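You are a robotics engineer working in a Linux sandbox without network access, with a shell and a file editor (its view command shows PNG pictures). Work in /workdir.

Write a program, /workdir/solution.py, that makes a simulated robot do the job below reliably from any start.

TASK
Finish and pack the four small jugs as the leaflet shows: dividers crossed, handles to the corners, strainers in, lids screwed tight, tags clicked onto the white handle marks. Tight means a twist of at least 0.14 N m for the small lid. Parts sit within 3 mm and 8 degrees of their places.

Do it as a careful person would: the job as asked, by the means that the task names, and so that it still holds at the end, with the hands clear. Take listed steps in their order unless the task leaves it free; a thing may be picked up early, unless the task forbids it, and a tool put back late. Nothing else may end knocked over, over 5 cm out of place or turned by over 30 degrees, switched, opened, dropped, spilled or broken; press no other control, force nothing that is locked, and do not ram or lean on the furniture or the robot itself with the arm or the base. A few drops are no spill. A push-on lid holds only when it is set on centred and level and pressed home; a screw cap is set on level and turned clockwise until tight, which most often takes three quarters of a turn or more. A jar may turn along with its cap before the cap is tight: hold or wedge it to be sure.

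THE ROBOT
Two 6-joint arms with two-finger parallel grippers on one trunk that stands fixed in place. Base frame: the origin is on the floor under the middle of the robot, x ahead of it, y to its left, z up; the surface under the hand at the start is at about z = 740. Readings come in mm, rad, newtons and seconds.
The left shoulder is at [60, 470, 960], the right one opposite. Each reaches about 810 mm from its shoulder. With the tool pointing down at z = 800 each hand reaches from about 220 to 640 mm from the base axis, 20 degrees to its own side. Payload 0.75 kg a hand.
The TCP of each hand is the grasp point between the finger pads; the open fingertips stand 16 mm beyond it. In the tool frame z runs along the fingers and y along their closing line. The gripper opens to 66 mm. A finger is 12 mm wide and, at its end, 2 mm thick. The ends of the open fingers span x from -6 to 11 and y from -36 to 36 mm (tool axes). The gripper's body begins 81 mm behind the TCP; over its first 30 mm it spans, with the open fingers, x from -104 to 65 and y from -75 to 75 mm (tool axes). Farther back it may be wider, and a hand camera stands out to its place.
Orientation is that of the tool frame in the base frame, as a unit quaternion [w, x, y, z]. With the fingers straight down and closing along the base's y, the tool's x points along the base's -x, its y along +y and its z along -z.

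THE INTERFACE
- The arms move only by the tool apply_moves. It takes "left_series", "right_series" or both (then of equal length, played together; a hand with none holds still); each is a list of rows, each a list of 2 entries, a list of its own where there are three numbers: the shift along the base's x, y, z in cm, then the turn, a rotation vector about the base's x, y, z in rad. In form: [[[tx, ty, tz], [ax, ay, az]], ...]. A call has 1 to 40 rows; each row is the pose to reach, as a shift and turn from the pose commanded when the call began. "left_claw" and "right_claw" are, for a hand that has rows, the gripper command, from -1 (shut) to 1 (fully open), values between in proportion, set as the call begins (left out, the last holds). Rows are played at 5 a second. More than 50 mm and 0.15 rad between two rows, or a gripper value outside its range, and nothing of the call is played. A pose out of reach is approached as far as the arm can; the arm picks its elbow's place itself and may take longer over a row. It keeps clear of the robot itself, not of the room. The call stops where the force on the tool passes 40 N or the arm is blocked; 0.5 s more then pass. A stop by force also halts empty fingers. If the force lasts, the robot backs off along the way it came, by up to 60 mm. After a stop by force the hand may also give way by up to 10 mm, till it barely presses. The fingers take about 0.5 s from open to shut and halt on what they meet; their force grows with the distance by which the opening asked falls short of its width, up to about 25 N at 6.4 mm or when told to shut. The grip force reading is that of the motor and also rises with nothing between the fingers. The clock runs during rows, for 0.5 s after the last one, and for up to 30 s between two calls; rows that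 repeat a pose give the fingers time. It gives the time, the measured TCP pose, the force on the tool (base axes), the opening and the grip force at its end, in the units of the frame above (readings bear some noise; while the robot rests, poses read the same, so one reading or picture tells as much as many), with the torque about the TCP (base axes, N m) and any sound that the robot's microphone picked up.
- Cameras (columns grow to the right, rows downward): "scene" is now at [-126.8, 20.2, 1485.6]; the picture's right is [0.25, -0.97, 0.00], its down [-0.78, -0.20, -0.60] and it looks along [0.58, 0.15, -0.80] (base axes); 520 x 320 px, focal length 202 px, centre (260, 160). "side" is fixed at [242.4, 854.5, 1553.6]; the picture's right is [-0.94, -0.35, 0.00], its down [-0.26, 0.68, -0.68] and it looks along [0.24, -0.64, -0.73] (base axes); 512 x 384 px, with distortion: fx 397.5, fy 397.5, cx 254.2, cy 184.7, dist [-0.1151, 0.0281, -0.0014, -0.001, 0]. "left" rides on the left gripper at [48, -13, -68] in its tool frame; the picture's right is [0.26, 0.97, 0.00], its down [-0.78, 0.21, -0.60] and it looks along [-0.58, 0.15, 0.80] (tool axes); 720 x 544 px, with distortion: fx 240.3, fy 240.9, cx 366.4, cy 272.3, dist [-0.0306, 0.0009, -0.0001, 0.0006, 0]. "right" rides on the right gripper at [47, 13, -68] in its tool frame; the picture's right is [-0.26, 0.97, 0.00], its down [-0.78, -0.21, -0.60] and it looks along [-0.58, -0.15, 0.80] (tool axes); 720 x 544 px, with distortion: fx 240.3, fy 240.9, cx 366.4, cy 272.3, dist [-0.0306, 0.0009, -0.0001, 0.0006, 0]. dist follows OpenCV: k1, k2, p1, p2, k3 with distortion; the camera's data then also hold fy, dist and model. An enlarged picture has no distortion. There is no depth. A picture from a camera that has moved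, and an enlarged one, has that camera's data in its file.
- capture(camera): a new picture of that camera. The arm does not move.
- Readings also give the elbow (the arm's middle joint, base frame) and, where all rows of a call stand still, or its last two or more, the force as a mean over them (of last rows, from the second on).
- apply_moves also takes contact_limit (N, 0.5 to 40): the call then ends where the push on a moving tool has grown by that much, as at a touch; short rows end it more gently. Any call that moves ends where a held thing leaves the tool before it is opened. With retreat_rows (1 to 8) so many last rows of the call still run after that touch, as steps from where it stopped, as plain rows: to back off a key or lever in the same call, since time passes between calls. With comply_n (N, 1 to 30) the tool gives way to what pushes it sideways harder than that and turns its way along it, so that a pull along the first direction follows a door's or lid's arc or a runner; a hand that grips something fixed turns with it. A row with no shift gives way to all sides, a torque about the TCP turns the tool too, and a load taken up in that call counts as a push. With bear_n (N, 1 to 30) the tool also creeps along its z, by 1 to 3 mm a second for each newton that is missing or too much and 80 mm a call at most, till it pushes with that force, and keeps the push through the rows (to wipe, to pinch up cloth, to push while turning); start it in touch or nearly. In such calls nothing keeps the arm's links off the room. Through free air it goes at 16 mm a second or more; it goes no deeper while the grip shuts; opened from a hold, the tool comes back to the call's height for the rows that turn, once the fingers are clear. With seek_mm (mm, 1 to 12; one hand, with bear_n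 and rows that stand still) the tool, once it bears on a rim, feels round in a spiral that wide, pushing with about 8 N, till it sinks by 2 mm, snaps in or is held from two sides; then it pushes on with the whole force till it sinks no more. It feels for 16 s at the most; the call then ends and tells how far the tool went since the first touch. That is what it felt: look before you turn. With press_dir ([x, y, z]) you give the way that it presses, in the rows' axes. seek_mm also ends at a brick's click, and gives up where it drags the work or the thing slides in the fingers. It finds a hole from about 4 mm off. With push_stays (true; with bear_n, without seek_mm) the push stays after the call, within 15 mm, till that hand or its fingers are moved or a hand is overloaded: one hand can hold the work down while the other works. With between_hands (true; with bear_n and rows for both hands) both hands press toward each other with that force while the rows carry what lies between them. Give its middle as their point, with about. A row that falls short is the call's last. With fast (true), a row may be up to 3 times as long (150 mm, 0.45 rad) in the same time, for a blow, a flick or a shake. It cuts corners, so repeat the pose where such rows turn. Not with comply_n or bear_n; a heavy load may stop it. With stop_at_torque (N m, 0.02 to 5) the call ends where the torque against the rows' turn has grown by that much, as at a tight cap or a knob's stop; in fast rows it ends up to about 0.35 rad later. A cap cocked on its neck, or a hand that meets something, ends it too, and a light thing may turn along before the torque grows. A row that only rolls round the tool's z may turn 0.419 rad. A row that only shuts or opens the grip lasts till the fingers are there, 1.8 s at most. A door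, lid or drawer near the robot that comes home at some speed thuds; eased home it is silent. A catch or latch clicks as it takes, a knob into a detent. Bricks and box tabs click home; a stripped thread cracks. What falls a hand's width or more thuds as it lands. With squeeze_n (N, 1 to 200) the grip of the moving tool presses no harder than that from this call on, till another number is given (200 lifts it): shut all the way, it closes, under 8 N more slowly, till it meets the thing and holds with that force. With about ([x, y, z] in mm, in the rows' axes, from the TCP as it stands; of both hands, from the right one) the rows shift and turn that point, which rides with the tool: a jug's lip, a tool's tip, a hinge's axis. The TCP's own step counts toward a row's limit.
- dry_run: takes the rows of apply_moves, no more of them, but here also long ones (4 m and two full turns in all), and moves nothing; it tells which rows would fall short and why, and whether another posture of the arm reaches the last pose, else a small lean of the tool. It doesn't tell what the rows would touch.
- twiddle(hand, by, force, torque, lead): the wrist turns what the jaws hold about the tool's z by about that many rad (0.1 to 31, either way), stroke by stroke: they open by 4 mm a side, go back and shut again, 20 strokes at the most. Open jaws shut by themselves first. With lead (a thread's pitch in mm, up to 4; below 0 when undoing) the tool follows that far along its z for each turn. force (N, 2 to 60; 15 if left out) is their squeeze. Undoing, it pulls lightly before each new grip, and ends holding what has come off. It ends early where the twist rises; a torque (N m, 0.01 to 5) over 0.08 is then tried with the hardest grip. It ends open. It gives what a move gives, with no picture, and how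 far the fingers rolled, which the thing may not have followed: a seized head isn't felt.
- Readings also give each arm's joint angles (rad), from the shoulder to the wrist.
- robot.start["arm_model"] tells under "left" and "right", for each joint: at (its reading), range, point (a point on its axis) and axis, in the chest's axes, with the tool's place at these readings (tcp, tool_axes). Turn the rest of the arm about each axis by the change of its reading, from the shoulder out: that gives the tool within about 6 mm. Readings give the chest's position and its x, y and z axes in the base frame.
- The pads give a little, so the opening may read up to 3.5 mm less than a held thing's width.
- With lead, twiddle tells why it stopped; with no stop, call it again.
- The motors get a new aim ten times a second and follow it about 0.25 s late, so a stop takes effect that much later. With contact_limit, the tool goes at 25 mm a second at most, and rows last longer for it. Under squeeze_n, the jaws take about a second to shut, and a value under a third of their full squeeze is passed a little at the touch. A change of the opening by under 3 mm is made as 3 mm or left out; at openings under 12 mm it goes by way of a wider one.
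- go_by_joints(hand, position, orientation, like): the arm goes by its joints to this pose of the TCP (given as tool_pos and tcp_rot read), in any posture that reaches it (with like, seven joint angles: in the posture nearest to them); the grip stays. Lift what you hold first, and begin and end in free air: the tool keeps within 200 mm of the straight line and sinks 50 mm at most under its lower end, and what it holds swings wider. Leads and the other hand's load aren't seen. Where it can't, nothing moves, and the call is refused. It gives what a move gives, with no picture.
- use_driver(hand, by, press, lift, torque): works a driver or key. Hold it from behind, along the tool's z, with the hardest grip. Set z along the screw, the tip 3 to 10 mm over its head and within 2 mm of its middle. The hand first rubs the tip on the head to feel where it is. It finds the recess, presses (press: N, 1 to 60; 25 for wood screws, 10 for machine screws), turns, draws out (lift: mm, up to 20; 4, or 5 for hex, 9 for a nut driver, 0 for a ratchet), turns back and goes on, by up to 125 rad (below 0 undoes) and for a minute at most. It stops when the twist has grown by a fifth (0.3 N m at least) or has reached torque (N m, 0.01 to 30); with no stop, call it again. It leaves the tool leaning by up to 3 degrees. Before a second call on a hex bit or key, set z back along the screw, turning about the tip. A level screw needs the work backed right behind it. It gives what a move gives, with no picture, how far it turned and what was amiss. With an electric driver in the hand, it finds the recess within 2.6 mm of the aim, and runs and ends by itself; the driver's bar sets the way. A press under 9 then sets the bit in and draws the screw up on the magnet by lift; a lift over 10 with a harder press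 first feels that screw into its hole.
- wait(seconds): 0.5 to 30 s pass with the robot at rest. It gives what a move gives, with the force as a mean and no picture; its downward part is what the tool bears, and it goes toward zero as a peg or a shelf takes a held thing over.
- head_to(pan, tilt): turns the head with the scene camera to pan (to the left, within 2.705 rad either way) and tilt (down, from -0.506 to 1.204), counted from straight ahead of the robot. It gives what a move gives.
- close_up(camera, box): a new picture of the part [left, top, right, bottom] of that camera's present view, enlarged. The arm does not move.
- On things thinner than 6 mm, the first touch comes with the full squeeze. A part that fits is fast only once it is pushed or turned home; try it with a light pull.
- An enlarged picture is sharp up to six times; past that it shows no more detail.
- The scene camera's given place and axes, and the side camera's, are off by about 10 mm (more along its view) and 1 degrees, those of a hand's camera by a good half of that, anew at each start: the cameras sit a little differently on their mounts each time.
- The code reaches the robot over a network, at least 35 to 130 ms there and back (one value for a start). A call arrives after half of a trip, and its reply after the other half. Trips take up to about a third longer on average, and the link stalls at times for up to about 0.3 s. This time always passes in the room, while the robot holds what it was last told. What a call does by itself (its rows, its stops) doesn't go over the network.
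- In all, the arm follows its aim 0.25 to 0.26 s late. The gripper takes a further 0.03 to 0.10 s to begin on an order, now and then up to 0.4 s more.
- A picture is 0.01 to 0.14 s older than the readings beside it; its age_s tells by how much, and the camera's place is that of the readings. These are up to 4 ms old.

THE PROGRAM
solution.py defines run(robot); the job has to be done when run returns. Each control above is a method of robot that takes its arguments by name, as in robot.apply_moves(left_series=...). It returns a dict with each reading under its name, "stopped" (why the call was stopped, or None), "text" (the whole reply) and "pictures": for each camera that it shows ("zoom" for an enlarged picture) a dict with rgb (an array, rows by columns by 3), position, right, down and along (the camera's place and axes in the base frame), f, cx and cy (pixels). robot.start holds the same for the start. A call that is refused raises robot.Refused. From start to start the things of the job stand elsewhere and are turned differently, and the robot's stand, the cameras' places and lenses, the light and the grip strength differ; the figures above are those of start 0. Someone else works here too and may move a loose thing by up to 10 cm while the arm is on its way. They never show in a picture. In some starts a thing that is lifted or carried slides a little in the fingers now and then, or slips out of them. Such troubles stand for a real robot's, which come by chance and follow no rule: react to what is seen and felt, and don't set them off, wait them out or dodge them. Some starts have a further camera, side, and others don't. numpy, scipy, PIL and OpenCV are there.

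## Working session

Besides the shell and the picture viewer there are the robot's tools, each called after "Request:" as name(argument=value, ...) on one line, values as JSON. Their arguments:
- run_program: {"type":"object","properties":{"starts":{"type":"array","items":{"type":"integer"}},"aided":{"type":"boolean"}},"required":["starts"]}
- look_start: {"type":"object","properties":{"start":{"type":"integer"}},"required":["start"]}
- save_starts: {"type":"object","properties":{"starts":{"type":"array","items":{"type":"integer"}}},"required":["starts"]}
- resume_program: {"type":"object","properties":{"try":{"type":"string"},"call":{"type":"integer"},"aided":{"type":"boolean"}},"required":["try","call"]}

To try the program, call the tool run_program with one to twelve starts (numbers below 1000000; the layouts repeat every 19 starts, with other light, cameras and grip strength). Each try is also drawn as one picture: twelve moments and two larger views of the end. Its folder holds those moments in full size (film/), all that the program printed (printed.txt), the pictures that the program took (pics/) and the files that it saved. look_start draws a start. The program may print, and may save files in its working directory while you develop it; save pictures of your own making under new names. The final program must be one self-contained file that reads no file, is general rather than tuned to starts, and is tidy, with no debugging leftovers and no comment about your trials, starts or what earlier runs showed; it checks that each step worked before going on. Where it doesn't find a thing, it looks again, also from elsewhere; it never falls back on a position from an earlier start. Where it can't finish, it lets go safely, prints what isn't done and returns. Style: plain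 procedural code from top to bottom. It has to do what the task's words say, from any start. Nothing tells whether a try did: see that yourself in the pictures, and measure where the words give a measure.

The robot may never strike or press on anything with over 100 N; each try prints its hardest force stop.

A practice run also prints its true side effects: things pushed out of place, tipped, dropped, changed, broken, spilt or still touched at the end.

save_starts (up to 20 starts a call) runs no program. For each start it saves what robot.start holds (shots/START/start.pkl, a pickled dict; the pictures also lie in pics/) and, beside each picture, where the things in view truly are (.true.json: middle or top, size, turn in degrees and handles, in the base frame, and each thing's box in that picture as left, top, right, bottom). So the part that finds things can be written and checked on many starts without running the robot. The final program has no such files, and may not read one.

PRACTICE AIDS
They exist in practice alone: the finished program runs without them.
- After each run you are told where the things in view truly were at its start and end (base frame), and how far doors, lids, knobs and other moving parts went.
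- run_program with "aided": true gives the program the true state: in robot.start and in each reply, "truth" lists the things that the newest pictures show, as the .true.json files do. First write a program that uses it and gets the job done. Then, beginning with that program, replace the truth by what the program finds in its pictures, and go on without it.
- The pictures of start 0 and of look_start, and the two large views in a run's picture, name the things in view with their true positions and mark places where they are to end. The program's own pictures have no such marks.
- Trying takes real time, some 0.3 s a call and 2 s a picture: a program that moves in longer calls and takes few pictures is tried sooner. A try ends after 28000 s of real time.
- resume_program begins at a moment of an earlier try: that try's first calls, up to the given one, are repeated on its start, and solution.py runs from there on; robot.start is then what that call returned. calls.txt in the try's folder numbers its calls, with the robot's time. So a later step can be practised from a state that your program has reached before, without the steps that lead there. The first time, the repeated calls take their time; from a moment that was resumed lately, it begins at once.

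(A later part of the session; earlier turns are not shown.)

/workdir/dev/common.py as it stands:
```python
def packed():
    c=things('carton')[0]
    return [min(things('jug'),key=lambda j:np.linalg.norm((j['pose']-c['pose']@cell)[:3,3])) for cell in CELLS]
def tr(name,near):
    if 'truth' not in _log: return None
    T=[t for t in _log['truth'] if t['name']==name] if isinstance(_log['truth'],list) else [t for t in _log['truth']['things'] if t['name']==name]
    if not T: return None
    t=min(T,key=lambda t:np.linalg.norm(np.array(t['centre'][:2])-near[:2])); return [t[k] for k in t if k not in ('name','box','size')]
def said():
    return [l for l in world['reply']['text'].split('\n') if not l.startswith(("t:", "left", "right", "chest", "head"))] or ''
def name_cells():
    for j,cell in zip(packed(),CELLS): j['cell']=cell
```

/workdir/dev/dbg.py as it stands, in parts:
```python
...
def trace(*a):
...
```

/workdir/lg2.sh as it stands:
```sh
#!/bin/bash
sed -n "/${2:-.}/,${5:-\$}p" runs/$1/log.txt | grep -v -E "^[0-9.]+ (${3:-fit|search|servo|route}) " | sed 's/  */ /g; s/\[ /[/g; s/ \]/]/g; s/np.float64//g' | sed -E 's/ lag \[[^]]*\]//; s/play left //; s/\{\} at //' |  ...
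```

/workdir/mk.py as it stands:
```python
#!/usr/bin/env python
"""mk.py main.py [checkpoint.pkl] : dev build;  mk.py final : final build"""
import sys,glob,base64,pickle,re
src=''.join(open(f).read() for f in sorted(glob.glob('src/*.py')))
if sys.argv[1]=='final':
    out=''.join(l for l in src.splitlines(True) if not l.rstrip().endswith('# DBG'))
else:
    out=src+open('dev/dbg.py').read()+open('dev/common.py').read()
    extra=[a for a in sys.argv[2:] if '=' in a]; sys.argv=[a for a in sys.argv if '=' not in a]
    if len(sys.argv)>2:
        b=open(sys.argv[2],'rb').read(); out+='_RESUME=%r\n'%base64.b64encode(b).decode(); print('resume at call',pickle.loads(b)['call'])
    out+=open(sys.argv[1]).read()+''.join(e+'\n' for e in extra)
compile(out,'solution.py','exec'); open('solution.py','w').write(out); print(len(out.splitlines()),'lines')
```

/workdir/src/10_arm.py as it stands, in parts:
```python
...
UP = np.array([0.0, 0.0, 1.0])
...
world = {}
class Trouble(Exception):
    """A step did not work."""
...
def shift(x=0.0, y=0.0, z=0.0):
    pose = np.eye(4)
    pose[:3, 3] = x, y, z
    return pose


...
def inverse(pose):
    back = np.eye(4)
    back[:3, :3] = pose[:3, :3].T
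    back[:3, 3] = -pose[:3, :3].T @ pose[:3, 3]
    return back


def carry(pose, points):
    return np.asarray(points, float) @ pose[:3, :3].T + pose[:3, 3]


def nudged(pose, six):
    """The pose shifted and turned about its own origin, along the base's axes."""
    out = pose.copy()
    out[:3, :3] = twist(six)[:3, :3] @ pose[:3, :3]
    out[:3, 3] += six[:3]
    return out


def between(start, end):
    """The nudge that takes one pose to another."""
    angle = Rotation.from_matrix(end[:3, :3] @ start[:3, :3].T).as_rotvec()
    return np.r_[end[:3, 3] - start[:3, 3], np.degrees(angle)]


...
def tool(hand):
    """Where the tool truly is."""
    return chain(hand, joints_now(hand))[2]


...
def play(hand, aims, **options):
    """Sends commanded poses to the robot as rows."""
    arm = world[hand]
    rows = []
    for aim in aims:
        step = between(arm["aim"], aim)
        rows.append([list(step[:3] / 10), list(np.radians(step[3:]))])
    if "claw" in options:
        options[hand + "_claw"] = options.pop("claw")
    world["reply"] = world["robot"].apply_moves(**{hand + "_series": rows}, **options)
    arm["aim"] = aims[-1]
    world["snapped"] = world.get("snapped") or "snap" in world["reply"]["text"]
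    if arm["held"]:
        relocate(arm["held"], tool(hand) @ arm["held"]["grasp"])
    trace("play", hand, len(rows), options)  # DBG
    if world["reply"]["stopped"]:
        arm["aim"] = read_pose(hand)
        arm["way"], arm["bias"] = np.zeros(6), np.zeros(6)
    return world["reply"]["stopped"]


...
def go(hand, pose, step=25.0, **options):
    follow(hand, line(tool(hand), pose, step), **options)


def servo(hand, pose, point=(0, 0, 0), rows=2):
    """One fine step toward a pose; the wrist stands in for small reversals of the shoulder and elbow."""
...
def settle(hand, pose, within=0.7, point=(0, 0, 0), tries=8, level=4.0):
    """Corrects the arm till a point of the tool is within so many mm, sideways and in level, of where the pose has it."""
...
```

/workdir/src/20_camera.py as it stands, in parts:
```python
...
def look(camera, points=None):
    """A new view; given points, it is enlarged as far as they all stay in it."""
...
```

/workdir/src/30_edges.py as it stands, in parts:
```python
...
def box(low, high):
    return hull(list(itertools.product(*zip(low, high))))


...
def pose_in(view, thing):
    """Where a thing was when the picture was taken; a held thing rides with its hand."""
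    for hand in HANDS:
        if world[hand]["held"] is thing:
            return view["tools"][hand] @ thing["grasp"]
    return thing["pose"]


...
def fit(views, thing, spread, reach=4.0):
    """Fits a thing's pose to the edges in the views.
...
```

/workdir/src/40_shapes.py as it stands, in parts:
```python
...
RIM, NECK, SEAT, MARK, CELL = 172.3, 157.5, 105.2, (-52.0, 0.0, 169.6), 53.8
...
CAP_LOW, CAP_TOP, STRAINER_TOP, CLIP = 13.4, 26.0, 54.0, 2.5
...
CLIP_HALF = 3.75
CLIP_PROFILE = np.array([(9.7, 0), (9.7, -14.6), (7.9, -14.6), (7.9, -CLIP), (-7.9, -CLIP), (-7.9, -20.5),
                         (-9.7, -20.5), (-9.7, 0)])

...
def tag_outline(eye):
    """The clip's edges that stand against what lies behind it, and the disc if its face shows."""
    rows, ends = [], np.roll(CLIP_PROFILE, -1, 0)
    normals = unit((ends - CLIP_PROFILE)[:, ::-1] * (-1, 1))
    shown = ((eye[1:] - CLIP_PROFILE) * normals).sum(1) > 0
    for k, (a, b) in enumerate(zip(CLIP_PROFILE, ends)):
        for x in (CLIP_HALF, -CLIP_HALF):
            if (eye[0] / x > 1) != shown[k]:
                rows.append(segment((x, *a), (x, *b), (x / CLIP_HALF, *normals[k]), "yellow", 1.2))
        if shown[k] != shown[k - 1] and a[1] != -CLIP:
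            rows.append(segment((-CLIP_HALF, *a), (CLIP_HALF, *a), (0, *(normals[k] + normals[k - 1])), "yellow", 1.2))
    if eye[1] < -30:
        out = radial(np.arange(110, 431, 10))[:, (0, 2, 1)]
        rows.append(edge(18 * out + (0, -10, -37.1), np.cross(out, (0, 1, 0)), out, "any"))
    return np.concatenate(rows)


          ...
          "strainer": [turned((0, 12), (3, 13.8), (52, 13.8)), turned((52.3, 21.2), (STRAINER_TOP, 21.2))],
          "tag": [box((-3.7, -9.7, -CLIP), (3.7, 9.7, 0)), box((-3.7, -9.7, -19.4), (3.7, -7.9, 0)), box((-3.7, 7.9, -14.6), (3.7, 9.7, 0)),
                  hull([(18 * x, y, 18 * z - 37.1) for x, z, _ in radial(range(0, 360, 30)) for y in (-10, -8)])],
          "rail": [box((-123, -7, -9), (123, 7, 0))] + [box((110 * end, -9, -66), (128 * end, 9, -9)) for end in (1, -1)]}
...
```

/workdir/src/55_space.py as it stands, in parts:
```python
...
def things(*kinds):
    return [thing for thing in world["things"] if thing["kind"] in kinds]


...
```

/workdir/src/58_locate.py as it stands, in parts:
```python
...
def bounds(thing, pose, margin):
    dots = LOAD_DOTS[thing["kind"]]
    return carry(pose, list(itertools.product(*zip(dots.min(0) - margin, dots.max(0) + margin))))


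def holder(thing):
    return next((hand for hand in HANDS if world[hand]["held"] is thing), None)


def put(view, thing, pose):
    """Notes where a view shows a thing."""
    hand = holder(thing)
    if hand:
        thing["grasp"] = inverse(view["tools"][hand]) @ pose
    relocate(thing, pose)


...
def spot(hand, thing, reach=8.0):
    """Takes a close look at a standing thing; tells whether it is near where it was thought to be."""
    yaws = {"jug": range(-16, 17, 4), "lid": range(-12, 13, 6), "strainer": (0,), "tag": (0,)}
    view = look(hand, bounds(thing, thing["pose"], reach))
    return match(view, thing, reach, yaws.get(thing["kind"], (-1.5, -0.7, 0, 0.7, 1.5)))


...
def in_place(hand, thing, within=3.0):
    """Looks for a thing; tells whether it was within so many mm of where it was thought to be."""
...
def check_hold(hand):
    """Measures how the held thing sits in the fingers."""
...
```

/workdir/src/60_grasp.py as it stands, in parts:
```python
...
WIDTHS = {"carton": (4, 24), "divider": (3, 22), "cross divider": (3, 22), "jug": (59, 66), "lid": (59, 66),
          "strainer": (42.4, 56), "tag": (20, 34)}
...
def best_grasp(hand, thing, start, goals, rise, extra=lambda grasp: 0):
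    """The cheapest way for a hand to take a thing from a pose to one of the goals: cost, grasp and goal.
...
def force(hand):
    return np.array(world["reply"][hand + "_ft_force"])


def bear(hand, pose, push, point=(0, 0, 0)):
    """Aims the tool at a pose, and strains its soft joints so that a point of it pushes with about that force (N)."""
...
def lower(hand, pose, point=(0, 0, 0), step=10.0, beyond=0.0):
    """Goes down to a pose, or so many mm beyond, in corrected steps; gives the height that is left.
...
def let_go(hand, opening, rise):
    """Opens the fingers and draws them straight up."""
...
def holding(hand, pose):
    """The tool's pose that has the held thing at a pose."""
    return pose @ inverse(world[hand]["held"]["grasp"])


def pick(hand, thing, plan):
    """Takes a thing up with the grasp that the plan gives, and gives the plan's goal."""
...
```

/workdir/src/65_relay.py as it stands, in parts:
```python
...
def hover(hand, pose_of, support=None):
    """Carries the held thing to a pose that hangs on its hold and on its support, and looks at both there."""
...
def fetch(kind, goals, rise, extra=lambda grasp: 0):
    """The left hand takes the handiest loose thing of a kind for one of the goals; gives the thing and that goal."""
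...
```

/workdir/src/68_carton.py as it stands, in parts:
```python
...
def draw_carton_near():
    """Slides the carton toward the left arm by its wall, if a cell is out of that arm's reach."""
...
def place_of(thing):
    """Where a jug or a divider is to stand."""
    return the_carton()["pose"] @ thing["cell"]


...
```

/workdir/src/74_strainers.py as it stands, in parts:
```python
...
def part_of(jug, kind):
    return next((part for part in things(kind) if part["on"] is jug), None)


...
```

```bash
cd /workdir && ./lg2.sh 038_start0 'STEP 17' 'search|route' 220 | head -110
```

```text
1025.0 STEP 17 tag 1 real 287 cpu 37
1025.0 PLAN tag [460. -16. 808.] 7.75
1025.0 PICK left tag 7.75 [-0.02 0. 7.48] lean 16.00 yaw 180.00
1033.7 16 {'left_claw': 0.030303030303030276} at [459.16 -17.95 880.06] F [-10.4, 10.3, -1.1] M [0.13, 0.07, -0.01] gap 34.00 0.00 
1033.7 view 161 left
1033.7 fit tag [161] [-2.18 -0.86 0.05 -0. -0. -0.46] sd [0.2 0.44 0.78 0.15 0.15 1.21] found 46/101
1033.7 fit tag [161] [0.08 0.62 0.06 -0. -0. -0.48] sd [0.12 0.44 0.78 0.15 0.15 1.18] found 73/89
1033.7 match tag [455.58 -16.88 808.06] -90.48 0.01 by [-4.42 -0.88 0.06 -0. -0. -0.48] found 0.82 0.82
1035.3 4 [455.23 -13.73 845.66] F [14.4, -14.3, -1.5] M [0.09, 0.1, -0.04] gap 34.00 0.10 
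1035.3 view 162 left
1035.3 fit tag [162] [-0.04 -0.95 0.14 -0. -0. 0.63] sd [0.17 0.68 0.74 0.15 0.15 1.69] found 52/87
1035.3 fit tag [162] [-0.03 0.43 0.05 -0. -0. 0.59] sd [0.17 0.68 0.74 0.15 0.15 1.68] found 47/87
1035.3 match tag [455.55 -17.84 808.19] -89.86 0.00 by [-0.04 -0.95 0.14 -0. -0. 0.63] found 0.60 0.54
1037.2 5 [454.32 -20.46 840.07] F [-10.0, 11.4, 0.2] M [-0.08, -0.01, 0.0] gap 34.00 0.10 
1037.2 servo miss [1.22 2.64 -5.55 0.44 0.57 -0.02] asked [-0.3 2.26 -2.36 0.25 0.35 -0.95] got [-0.6 1.49 -1.82 0.42 -0.18 -1.2] way [-1. 1. -1. 1. -1. -1.]
1038.4 3 [454.5 -19.61 833.25] F [-8.8, 8.8, 0.4] M [-0.13, -0.04, 0.04] gap 34.00 0.10 
1038.4 servo miss [0.92 1.53 -0.88 -0.1 -0.19 0.1] asked [0.27 0.83 -0.23 -0.17 0.09 0.3] got [0.14 1.31 -1.37 -0.19 0.93 0.1] way [1. 1. -1. -1. 1. 1.]
1039.3 2 [455.98 -17.78 831.97] F [4.2, -4.4, 1.5] M [0.14, 0.18, -0.04] gap 34.00 0.00 
1039.3 servo miss [-0.75 -0.58 0.07 -0.15 -0.17 0.01] asked [0.1 0. 0. 0.1 0.13 0.03] got [0.22 0.07 0.09 -0.02 -0. 0.16] way [1. 0.94 -1. 1. 1. 1.]
1040.5 3 [454.35 -15.3 815.91] F [6.4, -5.5, 0.7] M [0.15, 0.08, -0.05] gap 34.00 0.20 
1040.5 servo miss [1.2 -2.52 6.06 -0.47 -0.22 0.12] asked [-0.05 0.08 1.79 -0.08 -2.11 0.35] got [-0.01 0.07 2.91 -0. -2.68 0.62] way [-0.82 0.95 1. -1. -1. 1.]
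1040.5 AT tag [-1.2 2.52 0.24 0.47 0.22 -0.12]
1042.0 4 {'left_claw': (-1.0)} at [456.89 -14.03 815.78] F [5.5, -4.6, 0.2] M [-0.01, -0.14, -0.02] gap 20.50 24.50 
1043.6 5 [457.07 -18.97 856.47] F [1.0, -1.4, -4.7] M [-0.12, -0.03, 0.02] gap 18.40 25.40 
1048.5 21 [379.18 290.58 1001.15] F [0.5, -0.7, 2.9] M [0.13, 0.14, -0.03] gap 18.40 24.90 
1048.5 view 163 left
1048.5 fit tag [163] [0.71 -0.02 1. 0.29 0.42 -0.3] sd [0.79 0.61 0.69 1.81 1.87 2.17] found 42/77
1048.5 fit tag [163] [-0.01 -0.01 0.04 0.38 0.36 -0.17] sd [0.8 0.61 0.69 1.77 1.81 2.17] found 39/77
1048.5 hold tag pose [382.29 287.66 994.49] -50.16 tilt 0.46 found 0.51
1048.5 view 164 left
1048.5 fit jug [164] [-0.36 0.23 -0.28 -0.11 -0.01 0.01] sd [0.27 0.27 0.45 0.1 0.1 0.2] found 97/128
1048.5 fit jug [164] [-0.36 0.23 -0.28 -0.11 -0.01 0.01] sd [0.27 0.27 0.45 0.1 0.1 0.2] found 97/128
1048.5 fit jug [164] [0.1 -0.16 -0.06 -0.05 -0.02 0.01] sd [0.27 0.26 0.45 0.09 0.1 0.2] found 95/128
1048.5 match jug [429.43 246.53 746.31] -49.35 0.11 by [-0.36 0.23 -0.28 -0.11 -0.01 0.01] found 0.76 0.74
1050.9 4 [387.57 282.41 981.88] F [0.3, 1.0, 3.0] M [0.0, 0.18, -0.02] gap 18.40 25.20 
1050.9 servo miss [-0.6 2. 1.27 -0.05 -0.16 0.04] asked [-0.37 2.45 0.96 -0.22 -3.87 -0.66] got [-0.62 2.88 0.7 -0.18 -3.9 -0.89] way [-1. 1. 1. -1. -1. -1.]
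1052.2 4 [387.89 284.73 964.19] F [-0.3, -1.3, 2.8] M [0.15, 0.12, -0.06] gap 18.40 24.50 
1052.2 servo miss [-0.92 -0.33 -0.31 -0.12 0.1 0.08] asked [0.25 0.79 2.77 -0.38 -3.67 0.83] got [0.3 0.87 2.61 -0.24 -3.61 0.91] way [1. 1. 1. -1. -1. 1.]
1053.4 3 [386.07 285.03 953.17] F [-0.3, -0.5, 1.9] M [0.1, 0.05, -0.06] gap 18.40 24.90 
1053.4 servo miss [0.9 -0.63 -0.28 0.01 -0.15 -0.1] asked [-0.05 0.72 1.5 -0.37 -2.17 0.3] got [0.01 0.56 1.6 -0.42 -1.99 0.25] way [-1. 1. 1. -1. -1. 1.]
1053.4 view 165 left
1053.4 fit tag [165] [-0.05 0.47 -0.1 -1.64 -1.63 -0.76] sd [0.73 0.6 0.68 1.68 1.76 2.12] found 57/79
1053.4 fit tag [165] [-0.06 0.08 0.04 -1.05 -0.92 -0.18] sd [0.7 0.58 0.66 1.62 1.73 2.02] found 59/79
1053.4 hold tag pose [388.99 282.83 946.54] -50.28 tilt 3.59 found 0.75
1053.4 view 166 left
1053.4 fit jug [166] [-0.15 0.49 -0.28 -0.06 -0.02 -0.07] sd [0.3 0.38 0.41 0.12 0.11 0.26] found 68/91
1053.4 fit jug [166] [-0.19 -0.94 -0.23 -0.05 -0.01 -0.06] sd [0.3 0.38 0.41 0.12 0.11 0.26] found 69/91
1053.4 fit jug [166] [0.13 -0.21 -0.11 -0.05 -0.01 -0.01] sd [0.3 0.36 0.4 0.12 0.11 0.25] found 67/91
1053.4 match jug [429.28 247.02 746.03] -49.42 0.06 by [-0.15 0.49 -0.28 -0.06 -0.02 -0.07] found 0.75 0.74
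1055.6 3 [390.79 287.43 946.81] F [-5.3, 2.9, -1.5] M [-0.11, -0.15, 0.06] gap 18.40 24.50 
1055.6 servo miss [0.98 0.59 0.09 0.21 0.1 0.22] asked [-0. 2.86 -2.78 2.17 3.09 -2.06] got [-0.06 2.66 -2.48 1.93 2.83 -1.75] way [-0.37 1. -1. 1. 1. -1.]
1056.5 2 [393.29 288.7 943.6] F [-3.8, 1.5, 0.4] M [-0.04, 0.22, 0.01] gap 18.40 25.20 
1056.5 servo miss [-0.12 0.49 -0.31 0.06 0.08 -0.04] asked [0.35 0.59 -0.03 0.09 -0.39 0.15] got [0.29 0.57 -0.04 0.09 -0.45 0.05] way [1. 1. -0.96 0.98 -1. 1.]
1056.5 view 167 left
1057.6 2 [393.43 288.59 937.75] F [-5.5, 0.9, 0.9] M [0.06, -0.01, -0.02] gap 18.40 24.90 
1057.6 servo miss [-0.15 0.33 -0.8 -0.37 -0.47 0.21] asked [0. 0.88 0. 0.03 -0.12 0.08] got [-0.07 0.88 0.03 0.14 -0.19 0.13] way [1. 1. -1. 1. -1. 1.]
1059.0 4 [391.07 290.58 927.55] F [1.6, -1.8, 8.6] M [0.15, 0.08, -0.07] gap 18.90 25.00 
1059.0 PUSH 11 [1.6 -1.8 8.6] [-1.92 1.73 2.6 0.44 0.52 -0.09]
1059.9 2 [389.41 291.47 922.99] F [2.5, -0.7, 8.1] M [-0.1, -0.12, 0.06] gap 18.90 24.60 
1059.9 PUSH 15 [2.5 -0.7 8.1] [-3.66 2.66 -2.01 0.83 1.15 -0.16]
1060.8 2 [388.59 292.16 921.6] F [4.9, -1.5, 13.8] M [0.08, 0.02, 0.02] gap 18.90 25.20 
1060.8 PUSH 19 [4.9 -1.5 13.8] [-4.48 3.37 -3.4 0.92 1.21 -0.07]
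1062.0 3 [388.06 292.43 921.66] F [2.0, -0.7, 3.7] M [-0.02, -0.25, 0.06] gap 18.90 24.90 
1062.0 view 168 left
1063.8 6 [388.68 288.65 949.13] F [2.5, -0.2, -8.9] M [-0.02, -0.25, 0.04] gap 18.90 25.30 
1063.8 view 169 left
1063.8 fit tag [169] [-1.34 0.97 1.44 -0.84 0.28 0.47] sd [0.67 0.5 0.72 1.71 1.74 1.8] found 64/86
1063.8 fit tag [169] [-0.73 0.51 0.78 0.64 0.19 0.13] sd [0.62 0.43 0.65 1.66 1.68 1.75] found 65/87
1063.8 hold tag pose [389.25 288.31 944.73] -48.67 tilt 1.39 found 0.75
1063.8 view 170 left
1063.8 fit jug [170] [-0.2 0.07 0.02 0. 0.01 -0.6] sd [0.55 0.73 0.71 0.14 0.14 0.47] found 25/87
1063.8 fit jug [170] [-0.34 1.34 -0.18 -0.02 -0. -0.29] sd [0.38 0.56 0.68 0.14 0.14 0.47] found 31/88
1063.8 fit jug [170] [-1.07 -3.15 0.11 0.01 0. -2.7] sd [0.39 0.48 0.67 0.14 0.14 0.48] found 25/84
1063.8 match jug [429.28 247.02 746.03] -49.42 0.00 by [0. 0. 0. 0. 0. 0.] found 0.00 0.30
1063.8 TROUBLE the tag or the jug is not to be seen
1068.4 9 [390.97 287.55 1026.8] F [1.9, -1.7, -5.7] M [-0.11, -0.15, 0.02] gap 18.90 25.40 
1070.4 play right 2 [255.68 -440.58 1030.46] F [-0.1, -0.3, -4.8] M [-0.08, -0.14, -0.01] gap 66.00 0.10 
1072.0 5 [389.05 281.62 1006.37] F [1.1, 0.4, 0.6] M [0.18, 0.1, -0.04] gap 18.90 24.90 
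1072.0 view 171 left
1072.0 fit tag [171] [-0.2 0.06 0.14 0.46 -0.05 -0.02] sd [0.57 0.42 0.56 1.54 1.55 1.67] found 68/88
1072.0 fit tag [171] [-0.02 0.01 0.02 0.17 0.08 0.04] sd [0.58 0.42 0.56 1.53 1.55 1.69] found 70/88
1072.0 hold tag pose [389.44 281.3 1001.69] -49.82 tilt 1.08 found 0.80
1072.0 view 172 left
1072.0 fit jug [172] [-0.66 -0.82 -0.02 0. 0. 0.37] sd [0.65 0.52 0.77 0.14 0.15 0.58] found 21/121
1072.0 fit jug [172] [-1.58 1.66 -0.05 0.01 -0.01 0.67] sd [0.29 0.46 0.74 0.14 0.13 0.58] found 16/126
1072.0 fit jug [172] [-0.34 0.44 -0.02 -0. 0.01 0.52] sd [0.59 0.44 0.72 0.13 0.14 0.45] found 19/119
1072.0 match jug [429.28 247.02 746.03] -49.42 0.00 by [0. 0. 0. 0. 0. 0.] found 0.00 0.16
1072.0 view 173 left
1072.0 fit carton [173] [-0.65 0.32 0.09 -0.05 0.04 0.06] sd [0.24 0.23 0.25 0.12 0.11 0.04] found 160/178
1072.0 fit carton [173] [-0.65 0.32 0.09 -0.05 0.04 0.06] sd [0.24 0.23 0.25 0.12 0.11 0.04] found 160/178
1072.0 match carton [483.11 191.72 742.67] -1.03 0.06 by [-0.65 0.32 0.09 -0.05 0.04 0.06] found 0.90 0.90
1072.0 view 174 left
1072.0 fit jug [174] [0.92 -0.2 0.04 0.02 -0.01 2.58] sd [0.7 0.48 0.75 0.14 0.14 0.47] found 18/124
1072.0 fit jug [174] [-0.52 2.11 -0.03 0. 0.01 -0.09] sd [0.29 0.57 0.76 0.14 0.13 0.5] found 23/119
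1072.0 fit jug [174] [-0.23 0.2 0.07 0.01 -0. 0.36] sd [0.68 0.51 0.74 0.14 0.14 0.51] found 20/118
1072.0 match jug [428.57 247.28 746.12] -49.36 0.00 by [0. 0. 0. 0. 0. 0.] found 0.00 0.17
1072.0 TROUBLE a jug is not where it was put
1076.5 3 [389.6 279.27 1018.31] F [3.2, -0.7, -6.0] M [-0.04, -0.02, 0.03] gap 18.90 24.30 
1078.5 play right 2 [256.29 -440.53 1032.91] F [1.7, 0.8, -2.9] M [-0.06, -0.05, 0.02] gap 66.00 0.20 
1080.1 5 [384.86 283.2 999.83] F [4.3, -1.7, 0.1] M [0.22, 0.01, -0.03] gap 18.90 24.90 
1080.1 view 175 left
1080.1 fit tag [175] [-0.19 0.08 0.15 0.29 0.1 -0.] sd [0.57 0.4 0.56 1.49 1.51 1.68] found 67/88
1080.1 fit tag [175] [-0.06 0.04 0.06 0.16 0.11 -0.] sd [0.58 0.4 0.56 1.47 1.49 1.68] found 67/88
1080.1 hold tag pose [385.22 282.87 995.8] -49.61 tilt 0.58 found 0.76
1080.1 view 176 left
1080.1 fit jug [176] [-0.12 -0.82 0.01 0.01 0.01 -1.28] sd [0.61 0.51 0.79 0.14 0.15 0.69] found 12/119
1080.1 fit jug [176] [-0.45 1.77 -0.03 0.01 -0.01 1.66] sd [0.31 0.48 0.72 0.14 0.14 0.54] found 26/130
1080.1 fit jug [176] [-3.53 0.5 0.09 0.01 0.01 1.12] sd [0.47 0.45 0.75 0.13 0.14 0.61] found 20/120
1080.1 match jug [428.57 247.28 746.12] -49.36 0.00 by [0. 0. 0. 0. 0. 0.] found 0.00 0.17
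1080.1 view 177 left
```

```bash
cd /workdir && cut -c1-420 runs/036_start0/printed.txt | head -8; cat dev/truecam.py; cat dev/tagshape.py | head -40; cat dev/off.py
```

```text
left -2.380725009983621
hung [-0.3 -0.5 10.6] [ 0.4  2.  -2.4 -0.2 -0.2 -0.1] gap 18.6  lag [-0.52 -0.68 -0.44  1.19  0.04  0.02] tau [-0.33 -5.21 -3.12  0.39 -0.02  0.05] [[415.0, 127.0, 830.0], 43.0, 0, [744.0, 916.0]] [[391.0, 104.0, 888.0], 42.0, 3, [860.0, 917.0]]
3 [-5.6  6.3 17.7] [-0.2  0.1 -2.6  0.  -0.2  0.1] gap 18.6  lag [-0.51 -1.99 -0.11  1.44 -0.07 -0.28] tau [ 0.03 -8.38 -2.86  0.6   1.7   0.02] [[414.0, 126.0, 830.0], 44.0, 1, [743.0, 917.0]] [[390.0, 102.0, 888.0], 43.0, 3, [860.0, 917.0]]
6 [-3.1  2.  20.3] [-0.7  0.1 -2.8 -0.  -0.1  0.1] gap 18.6  lag [-0.5  -2.36 -0.37  1.46  0.02 -0.25] tau [-0.48 -9.72 -4.79  0.56  0.88  0.02] [[414.0, 126.0, 830.0], 44.0, 1, [743.0, 917.0]] [[390.0, 102.0, 888.0], 43.0, 3, [860.0, 917.0]]
10 [-4.3  2.3 24. ] [-0.9 -0.4 -2.8  0.3  0.1  0.2] gap 18.6  lag [-0.55 -2.55 -1.27  1.63  0.62 -0.24] tau [ -0.85 -11.71  -5.78   0.49   0.9    0.02] [[414.0, 126.0, 830.0], 44.0, 1, [743.0, 918.0]] [[389.0, 102.0, 888.0], 43.0, 2, [860.0, 916.0]]
14 [-2.6  3.6 24.9] [-1.2 -0.1 -5.3  0.2  0.2  0.3] gap 18.6  lag [-0.54 -3.02 -1.18  1.81  0.15 -0.41] tau [  0.23 -12.23  -6.13   0.9    0.81  -0.02] [[414.0, 126.0, 830.0], 44.0, 1, [743.0, 918.0]] [[390.0, 103.0, 888.0], 43.0, 0, [860.0, 916.0]]
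18 [-1.4 -0.3 29. ] [-1.3  0.3 -7.3  0.2  0.3  0.6] gap 18.6  lag [-0.46 -3.51 -1.62  1.84  0.37 -0.57] tau [ -0.71 -14.37  -8.28   0.76   0.1    0.06] [[413.0, 126.0, 830.0], 44.0, 1, [743.0, 918.0]] [[390.0, 103.0, 888.0], 44.0, 1, [860.0, 916.0]]
22 [ 0.5 -4.5 32.2] [ -2.6  -0.9 -12.6   0.1   0.6   0.8] gap 19.1  lag [-0.55 -3.68 -1.89  1.78  0.17 -0.82] tau [-1.340e+00 -1.608e+01 -1.029e+01  6.100e-01 -6.600e-01  1.000e-02] [[412.0, 127.0, 830.0], 46.0, 2, [742.0, 919.0]] [[388.0, 102.0, 888.0], 45.0, 2, [860.0, 916.0]]
exec(open('/workdir/dev/off.py').read()); exec(open('/workdir/dev/shape.py').read())
_log['off']=True
def truths():
    T=world['reply'].get('truth') or []
    return T if isinstance(T,list) else T['things']
NAME={'jug':('small jug',(-20,0,86)),'carton':('display carton',(0,0,50)),'tag':('clip tag',(0,0,-27.5)),'lid':('small lid',(-7.2,0,16)),'strainer':('tea strainer',(0,0,27)),'divider':('card divider',(0,0,45)),'cross divider':('card divider',(0,0,45))}
def truepose(t,T):
    if t['kind'] not in NAME: return None
    nm,c=NAME[t['kind']]; mine=carry(t['pose'],c)
    C=[x for x in T if x['name']==nm and np.linalg.norm(np.array(x['centre'])-mine)<14 and ('divider' not in nm or abs(wrapped(x['yaw']-yaw_of(t['pose']),180))<20)]
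    if not C: return None
    x=C[0]; yaw=yaw_of(t['pose'])+wrapped(x['yaw']-yaw_of(t['pose']),180 if 'divider' in nm else 90 if t['kind']=='carton' else 360)
    return standing(*x['centre'],yaw)@shift(*-np.array(c,float)),x['tilt']
def camfit(v,kinds=('jug','carton','divider','cross divider')):
    T=truths(); rows=[]
    for t in things(*kinds):
        p=truepose(t,T)
        if p and p[1] in (0,180) and not holder(t):
            r=drawn(v,t,t['pose']); rows.append(moved(p[0],r))
    rows=np.concatenate(rows); C=v['pose']
    def fn(x): return moved(C@inverse(nudged(C,x)),rows)
    x,sd=shapefit([(v,fn,lambda r,x:np.ones(len(r),bool),range(6))],np.zeros(6),[5,5,5,1,1,1],[14,14,10,8,6,4,3,3,2,2])
    return x,sd
exec(open('dev/truecam.py').read())
import io,contextlib
G=[('035',(120,121,122)),('036',(120,121,122,124,125)),('038',(165,166,167))]
items=[];x0=[9.3,7.5,2.4,3.55,14.2,20.0];sd=[1,1,1,1,2,2]
def setshape(x):
    global CLIP_PROFILE,CLIP_HALF,CLIP
    a,i,t,h,l,s=x[:6]; CLIP=t; CLIP_HALF=h
    CLIP_PROFILE=np.array([(a,0),(a,-l),(i,-l),(i,-t),(-i,-t),(-i,-s),(-a,-s),(-a,0)])
def segment(start,end,outward,kind,spacing):
    start,end=np.array(start,float),np.array(end,float); L=np.linalg.norm(end-start); count=12 if L>10 else 6 if L>4 else 2
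    return edge(start+np.outer((np.arange(count)+0.7)/(count+.4),end-start),unit(end-start),outward,kind)
for run,ns in G:
    for n in ns:
        v=loadv('runs/%s_start0'%run,n); T=truths(); tag=world['left']['held']; tt=truepose(tag,T)
        with contextlib.redirect_stdout(io.StringIO()): x,_=camfit(v)
        Ct=nudged(v['pose'],x); setshape([9.7,7.9,2.5,3.75,14.6,20.5])
        for k in range(2): nud,_,f=fit([v],tag,(3,3,3,3,3,3),3.5); put(v,tag,nudged(pose_in(v,tag),nud))
        P=tag['pose'].copy(); rel=inverse(v['pose'])@P
        w=(Ct@rel)[:3,3]-Ct[:3,3]; s=(tt[0][2,3]-Ct[2,3])/w[2]
        P[:3,3]=v['pose'][:3,3]+s*(P[:3,3]-v['pose'][:3,3]); setshape(x0)
        eye=carry(inverse(P),v['pose'][:3,3]); k=len(x0); x0=list(x0)+[0]*6; sd+=[3,3,.05,3,3,3]
        def fn(x,P=P,eye=eye,k=k): setshape(x); return moved(nudged(P,x[k:k+6]),tag_outline(eye))
        v['gaps']['left']+=1.6
        ok=in_sight(v,tag,P,fn(np.array(x0,float))[:,:3])
        items.append((v,fn,lambda r,x,ok=ok:ok,list(range(6))+list(range(k,k+6))))
x,s=shapefit(items,np.array(x0,float),sd,[8,6,4,3,3,2,2,2]); print(x[:6],s[:6]); print(x[6:].reshape(-1,6))
# offline access to the sources
import glob,pickle,sys,os
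os.environ.setdefault('OMP_NUM_THREADS','1'); os.environ.setdefault('OPENBLAS_NUM_THREADS','1')
exec(compile(''.join(open(f).read() for f in sorted(glob.glob('/workdir/src/*.py')))+open('/workdir/dev/dbg.py').read(),'all','exec'))
_log['off']='print'
np.set_printoptions(suppress=True,linewidth=200,precision=2)
class FakeRobot: pass
def fake(start):
    r=FakeRobot(); r.start=pickle.load(open(f'/workdir/shots/{start%19}/start.pkl','rb')); set_up(r)
def old(f):
    p=pickle.load(open(f,'rb')); world['reply']=p['state']
    cam=min(HANDS,key=lambda h:np.linalg.norm(p['position']-p['state'][h+'_tool_pos']))
    return view_of(cam,p)
def loadv(run,n):
    d=pickle.load(open(f'{run}/v{n:03d}.pkl','rb')); world.update(d['world']); world['reply']=d['reply']
    v=d['view']; v['rgb']=cv2.imdecode(v['rgb'],1); return v
```

```bash
cd /workdir && python - <<'EOF'
import re
p='src/40_shapes.py'; s=open(p).read()
s=s.replace('''CLIP_PROFILE = np.array([(9.7, 0), (9.7, -14.6), (7.9, -14.6), (7.9, -CLIP), (-7.9, -CLIP), (-7.9, -20.5),
                         (-9.7, -20.5), (-9.7, 0)])''','''CLIP_PROFILE = np.array([(9.3, 0), (9.3, -14.4), (7.3, -14.4), (7.3, -CLIP), (-7.3, -CLIP), (-7.3, -19.5),
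                         (-9.3, -19.5), (-9.3, 0)])''')
s=s.replace("18 * out + (0, -10, -37.1)","18 * out + (0, -9.4, -37.1)")
s=s.replace('''[box((-3.7, -9.7, -CLIP), (3.7, 9.7, 0)), box((-3.7, -9.7, -19.4), (3.7, -7.9, 0)), box((-3.7, 7.9, -14.6), (3.7, 9.7, 0)),''',
'''[box((-3.7, -9.3, -CLIP), (3.7, 9.3, 0)), box((-3.7, -9.3, -19.4), (3.7, -7.3, 0)), box((-3.7, 7.3, -14.4), (3.7, 9.3, 0)),''')
s=s.replace("for y in (-10, -8)])]","for y in (-9.4, -7.4)])]")
open(p,'w').write(s)
p='src/10_arm.py'; s=open(p).read()
s=s.replace('world.get("snapped") or','world["snapped"] or')
open(p,'w').write(s)
EOF
cat > src/78_tags.py <<'EOF'


# ---------------------------------------------------------------- tags

TAG_PLACE = shift(MARK[0], 0, MARK[2] + CLIP)
ASTRIDE = 7.0                   # below this height over its place, both legs of a tag's clip are beside the bar


def push_down(hand, pose, newtons):
    """Pushes the held tag down in short, corrected steps till it snaps or that force is felt; gives the height left."""
    arm, tag = world[hand], world[hand]["held"]
    top, bands = tag["grasp"][:3, 3], (arm["bias"].copy(), arm["way"].copy())
    for _ in range(14):
        height = (tag["pose"] - pose)[2, 3]
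        servo(hand, holding(hand, shift(z=height - 3.5) @ pose), top)
        trace("PUSH", force(hand), (inverse(pose) @ tag["pose"])[:3, 3], world["snapped"])  # DBG
        if world["snapped"] or force(hand)[2] > newtons or height < -7:
            break
    arm["bias"], arm["way"] = bands
    bear(hand, tool(hand), -2 * UP, top)
    return (tag["pose"] - pose)[2, 3]


def hang(hand, tag, support, local):
    """Hangs the held tag astride the rail or a jug's handle; its disc goes down beside that first."""
    def posed(height, aside=0.0):
        return support["pose"] @ local @ shift(0, -aside, height)

    hover(hand, lambda: posed(78, 9), support)
    lower(hand, holding(hand, posed(28, 7)), step=18)
    world["snapped"] = False
    for lean_on in (1.0, 2.0, 0.2, 3.0):
        if not (check_hold(hand) and spot(hand, support)):
            raise Trouble("the tag or the %s is not to be seen" % support["kind"])
        legs = carry(tag["grasp"], (0, 0, -14))
        servo(hand, holding(hand, posed(22, 1)), legs)
        settle(hand, holding(hand, posed(17, -lean_on)), 0.9, legs, 4)
        look(hand, bounds(tag, tag["pose"], 10))  # DBG
        if push_down(hand, posed(0, -0.5 * lean_on), 17 if support["kind"] == "jug" else 9) < ASTRIDE or world["snapped"]:
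            return
        look(hand, bounds(tag, tag["pose"], 10))  # DBG
        go(hand, holding(hand, posed(30, 3)), 8)
    raise Trouble("a tag does not go on the %s" % support["kind"])


def hang_on_jug():
    """Hangs the handiest loose tag on one of the jugs that have none."""
    bare = [jug for jug in things("jug") if part_of(jug, "tag") is None]
    draw_carton_near()
    tag, goal = fetch("tag", lambda: [jug["pose"] @ TAG_PLACE @ shift(z=12) for jug in bare], 20)
    jug = min(bare, key=lambda jug: np.linalg.norm((jug["pose"] @ TAG_PLACE - goal)[:3, 3]))
    hang("left", tag, jug, TAG_PLACE)
    tag["on"], tag["fast"] = jug, world["snapped"]
    return tag


def off_mark(tag):
    """Measures where a tag that rests on a handle is in its jug's frame, from the mark."""
    jug = tag["on"]
    view = look("left", bounds(jug, jug["pose"], 0)[1::2])
    top = tag["pose"][2, 3] - (jug["pose"] @ TAG_PLACE)[2, 3]
    put(view, tag, shift(z=-top) @ pose_in(view, tag))
    put(view, tag, nudged(pose_in(view, tag), fit([view], tag, (3, 3, 0.7, 3, 3, 3), 3.5)[0]))
    seen = nudged(jug["pose"], fit([view], jug, (2, 2, 0.8, 1, 1, 2), 3.5)[0])
    trace("MARK", (inverse(seen @ TAG_PLACE) @ tag["pose"])[:3, 3], float(top), between(jug["pose"], seen))  # DBG
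    return (inverse(seen @ TAG_PLACE) @ tag["pose"])[:3, 3]


def slide_home(tag):
    """Slides a tag that has not snapped along the handle to the mark, and pushes it down again."""
    if not holder(tag):
        pick("left", tag, lambda: best_grasp("left", tag, tag["pose"], [tag["pose"]], 20))
    for newtons in (18, 20, 22, 22):
        off = off_mark(tag)
        mark = tag["pose"] @ shift(-off[0])
        settle("left", holding("left", mark), 1.0, tag["grasp"][:3, 3], 4)
        push_down("left", mark, newtons)
        tag["fast"] = world["snapped"]
        if tag["fast"]:
            return
    raise Trouble("a tag does not click")


def put_tag():
    tag = next((tag for tag in things("tag") if tag["on"] and not tag["fast"]), None) or hang_on_jug()
    if not tag["fast"]:
        slide_home(tag)
    jug = tag["on"]
    off_mark(tag)  # DBG
    let_go("left", WIDTHS["tag"][1], 50)
    tag["pose"] = jug["pose"] @ TAG_PLACE
    in_place("left", jug)
    seen = spot("left", tag)
    trace("RESULT", (inverse(jug["pose"] @ TAG_PLACE) @ tag["pose"])[:3, 3], float(seen), "jug", between(place_of(jug), jug["pose"]))  # DBG
    tag["pose"] = jug["pose"] @ TAG_PLACE
EOF
python mk.py dev/full.py runs/038_start0/cp_s17.pkl '_SKIP=(20,)' '_LAST=21'; python - <<'EOF'
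import pickle
d=pickle.load(open('/workdir/runs/038_start0/cp_s17.pkl','rb')); print(d['world'].keys(), d['world'].get('snapped'))
EOF
```

```text
resume at call 739
2217 lines
dict_keys(['things', 'left', 'right', 'snapped', 'step']) False
```

Request:
resume_program(try="038_start0", call=739, aided=true)

```text
start 0: the program ran to its end; ended at 1137 s after 103 calls; force stops 4, the hardest at 41 N; side effects: fin tag is still touched; picture: runs/039_start0/film.png
truly, at the start (base frame, mm): display carton middle [489.0, 194.0, 790.0], turned -90.0 degrees; card divider middle [535.0, -90.0, 785.0], turned -90.0 degrees; card divider middle [618.0, -72.0, 785.0], turned -99.0 degrees; small jug middle [383.0, 412.0, 826.0], turned -2.0 degrees; tea strainer middle [404.0, 26.0, 767.0], turned -86.0 degrees; small jug middle [353.0, 533.0, 826.0], turned -5.0 degrees; tea strainer middle [407.0, -57.0, 767.0], turned -103.0 degrees; small jug middle [566.0, 418.0, 826.0], turned 19.0 degrees; tea strainer middle [412.0, -131.0, 767.0], turned -92.0 degrees; small jug middle [632.0, 583.0, 826.0], turned -9.0 degrees; tea strainer middle [515.0, -258.0, 767.0], turned -88.0 degrees; small lid middle [311.0, 36.0, 756.0], turned 38.0 degrees; clip tag middle [460.0, -14.0, 780.0], turned -90.0 degrees; small lid middle [311.0, -52.0, 756.0], turned 32.0 degrees; clip tag middle [460.0, -68.0, 780.0], turned -90.0 degrees; small lid middle [312.0, -141.0, 756.0], turned 43.0 degrees
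truly, at the end (base frame, mm): display carton middle [486.0, 193.0, 790.0], turned -91.0 degrees; card divider middle [488.0, 193.0, 789.0], turned -94.0 degrees; card divider middle [487.0, 193.0, 789.0], turned -1.0 degrees; small jug middle [551.0, 121.0, 830.0], turned 135.0 degrees; small jug middle [417.0, 127.0, 830.0], turned 40.0 degrees; tea strainer middle [538.0, 246.0, 876.0], turned -172.0 degrees; small jug middle [553.0, 261.0, 830.0], turned -134.0 degrees; tea strainer middle [433.0, 139.0, 876.0], turned -23.0 degrees; small jug middle [433.0, 260.0, 830.0], turned -53.0 degrees; tea strainer middle [445.0, 244.0, 876.0], turned -52.0 degrees; small lid middle [427.0, 135.0, 920.0], turned 40.0 degrees; clip tag middle [460.0, -24.0, 787.0], turned -91.0 degrees; small lid middle [544.0, 252.0, 920.0], turned -134.0 degrees; clip tag middle [460.0, -68.0, 780.0], turned -90.0 degrees; small lid middle [441.0, 249.0, 920.0], turned -52.0 degrees; clip tag middle [460.0, -122.0, 780.0], turned -90.0 degrees
Trouble: the left arm was stopped: stopped in row 3 (left hand): the force on the tool passed its limit at 40 N (the readings are from after the stop); the commanded pose is now the measured one
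Trouble: the left arm was stopped: stopped in row 2 (left hand): the force on the tool passed its limit at 40 N (the readings are from after the stop); the commanded pose is now the measured one
Trouble: the left arm was stopped: stopped in row 2 (left hand): the force on the tool passed its limit at 41 N (the readings are from after the stop); the commanded pose is now the measured one
STOPPED at 17 tag 1 three tries have failed
Trouble: the left arm was stopped: stopped in row 4 (left hand): the force on the tool passed its limit at 40 N (the readings are from after the stop); the commanded pose is now the measured one
```

```bash
cd /workdir && ./lg2.sh 039_start0 'STEP 17' 'search|route' 200 | head -40
```

```text
1025.0 STEP 17 tag 1 real 226 cpu 0
1025.0 PLAN tag [460. -16. 808.] 7.75
1025.0 PICK left tag 7.75 [-0.02 0. 7.48] lean 16.00 yaw 180.00
1032.9 16 {'left_claw': 0.030303030303030276} at [460.05 -18.98 880.83] F [-8.8, 9.4, -0.3] M [-0.07, -0.06, 0.03] gap 34.00 0.00 
1032.9 view 161 left
1032.9 fit tag [161] [-1.77 -1.29 0.08 0. -0. -0.51] sd [0.21 0.48 0.78 0.15 0.15 1.28] found 38/76
1032.9 fit tag [161] [-0.27 0.19 0.04 0. -0. -0.49] sd [0.21 0.48 0.78 0.15 0.15 1.28] found 39/76
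1032.9 match tag [458.23 -17.29 808.08] -90.51 0.00 by [-1.77 -1.29 0.08 0. -0. -0.51] found 0.50 0.51
1034.5 4 [455.41 -13.37 837.45] F [7.6, -8.1, -1.2] M [0.05, 0.13, -0.01] gap 34.00 0.00 
1034.5 view 162 left
1034.5 fit tag [162] [0.81 -1.55 -0.06 0. -0.01 0.11] sd [0.27 0.72 0.71 0.15 0.15 1.68] found 40/73
1034.5 fit tag [162] [0.14 0.07 0.02 0. 0. -0.55] sd [0.11 0.78 0.76 0.15 0.15 1.16] found 58/76
1034.5 match tag [455.37 -18.72 808.1] -91.06 0.00 by [-2.86 -1.43 0.02 0. 0. -0.55] found 0.76 0.76
1035.7 2 [457. -18.96 844.41] F [-5.5, 6.2, 0.0] M [0.17, 0.03, -0.07] gap 34.00 0.00 
1035.7 servo miss [-1.63 0.26 -9.98 0.73 0.32 -0.26] asked [-0.31 0.96 -1.22 -0.09 -0.41 0.04] got [-0.15 -0.07 -0.96 -0.34 -0.4 -0.03] way [-1. 1. -1. -1. -1. 1.]
1036.9 3 [456.88 -21. 838.31] F [-10.2, 10.1, 0.3] M [-0.12, -0.13, 0.04] gap 34.00 0.00 
1036.9 servo miss [-1.02 2.22 -2.99 0.28 0.52 0.11] asked [-0.12 0.84 0. 0.15 -0.28 0.11] got [-0.24 0.93 -0.7 0.36 -0.25 0.06] way [-1. 1. -1. 1. -1. 1.]
1037.9 2 [455.75 -19.75 834.92] F [3.1, -4.0, 2.3] M [0.21, 0.06, -0.06] gap 34.00 0.10 
1037.9 servo miss [-0.23 0.81 -2.81 -0.01 0.14 0.13] asked [0.07 0.54 0. -0.1 0.37 0.] got [0. 0.33 -0.09 0.01 0.39 0.03] way [1. 1. -0.73 -1. 1. 0.48]
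1039.0 3 [453.95 -17.52 823.36] F [2.2, -3.3, 2.4] M [0.19, 0.06, 0.0] gap 34.00 0.10 
1039.0 servo miss [1.41 -1.18 1.56 -0.38 -0.14 -0.11] asked [0.07 0.27 1.38 -0.22 -1.47 0.26] got [-0.01 0.07 2.01 -0.02 -1.57 0.05] way [1. 1. 1. -1. -1. 1.]
1040.0 2 [454.63 -19.01 816.06] F [-2.5, 0.9, 2.5] M [0.18, 0.04, -0.05] gap 34.00 0.00 
1040.0 servo miss [0.74 0.3 -0.48 0.22 -0.38 0.05] asked [0.08 0.77 0.05 -0.28 -1.13 0.48] got [0.15 0.78 -0.02 -0.74 -0.94 0.64] way [1. 1. 1. -1. -1. 1.]
1040.0 AT tag [-0.74 -0.3 0.48 -0.22 0.38 -0.05]
1041.5 4 {'left_claw': (-1.0)} at [457.31 -18.44 815.13] F [9.1, -8.9, 6.8] M [0.23, 0.01, -0.11] gap 20.00 25.10 
1043.1 5 [457.81 -22.61 850.94] F [3.4, -5.3, -4.8] M [-0.18, -0.04, 0.02] gap 19.10 25.60 
1048.0 21 [384.55 287.66 1000.48] F [0.2, 0.0, 2.3] M [0.14, 0.11, -0.04] gap 18.90 25.10 
1048.0 view 163 left
1048.0 fit tag [163] [-1.27 2.84 2.53 -1.64 1.6 -0.91] sd [0.81 0.49 0.67 1.61 1.66 1.83] found 58/88
1048.0 fit tag [163] [-1.36 0.88 1.2 -1.06 0.51 -0.6] sd [0.85 0.47 0.69 1.57 1.54 1.79] found 60/90
1048.0 hold tag pose [382.01 291.3 997.37] -51.44 tilt 3.10 found 0.67
1048.0 view 164 left
1048.0 fit jug [164] [-0.47 0.31 -0.22 -0.09 -0.02 -0.09] sd [0.26 0.26 0.45 0.09 0.1 0.2] found 99/128
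1048.0 fit jug [164] [-0.47 0.31 -0.22 -0.09 -0.02 -0.09] sd [0.26 0.26 0.45 0.09 0.1 0.2] found 99/128
1048.0 fit jug [164] [0.08 -0.13 -0.03 -0.05 -0.02 0.02] sd [0.26 0.25 0.45 0.09 0.1 0.2] found 97/127
1048.0 match jug [429.31 246.6 746.37] -49.46 0.09 by [-0.47 0.31 -0.22 -0.09 -0.02 -0.09] found 0.77 0.76
1050.2 4 [392.82 278.9 981.88] F [0.8, -1.0, 4.2] M [0.02, 0.2, -0.02] gap 18.90 25.20 
1050.2 servo miss [-0.22 -0.88 0.6 0.3 0.16 0.03] asked [-3.04 2.8 0.31 4.92 -3.78 -6.31] got [-2.77 2.64 0.67 4.6 -4.25 -5.88] way [-1. 1. 1. 1. -1. -1.]
1051.5 4 [390.14 277.41 963.78] F [0.8, -0.8, 3.2] M [0.03, 0.16, 0.0] gap 18.90 24.90 
1051.5 servo miss [2.46 0.61 0.09 -0.23 -0.1 0.1] asked [-0.27 1.31 2.06 0.21 -3.1 -0.23] got [-0.64 1.1 2.29 0.49 -2.93 -0.63] way [-1. 1. 1. 1. -1. -1.]
```

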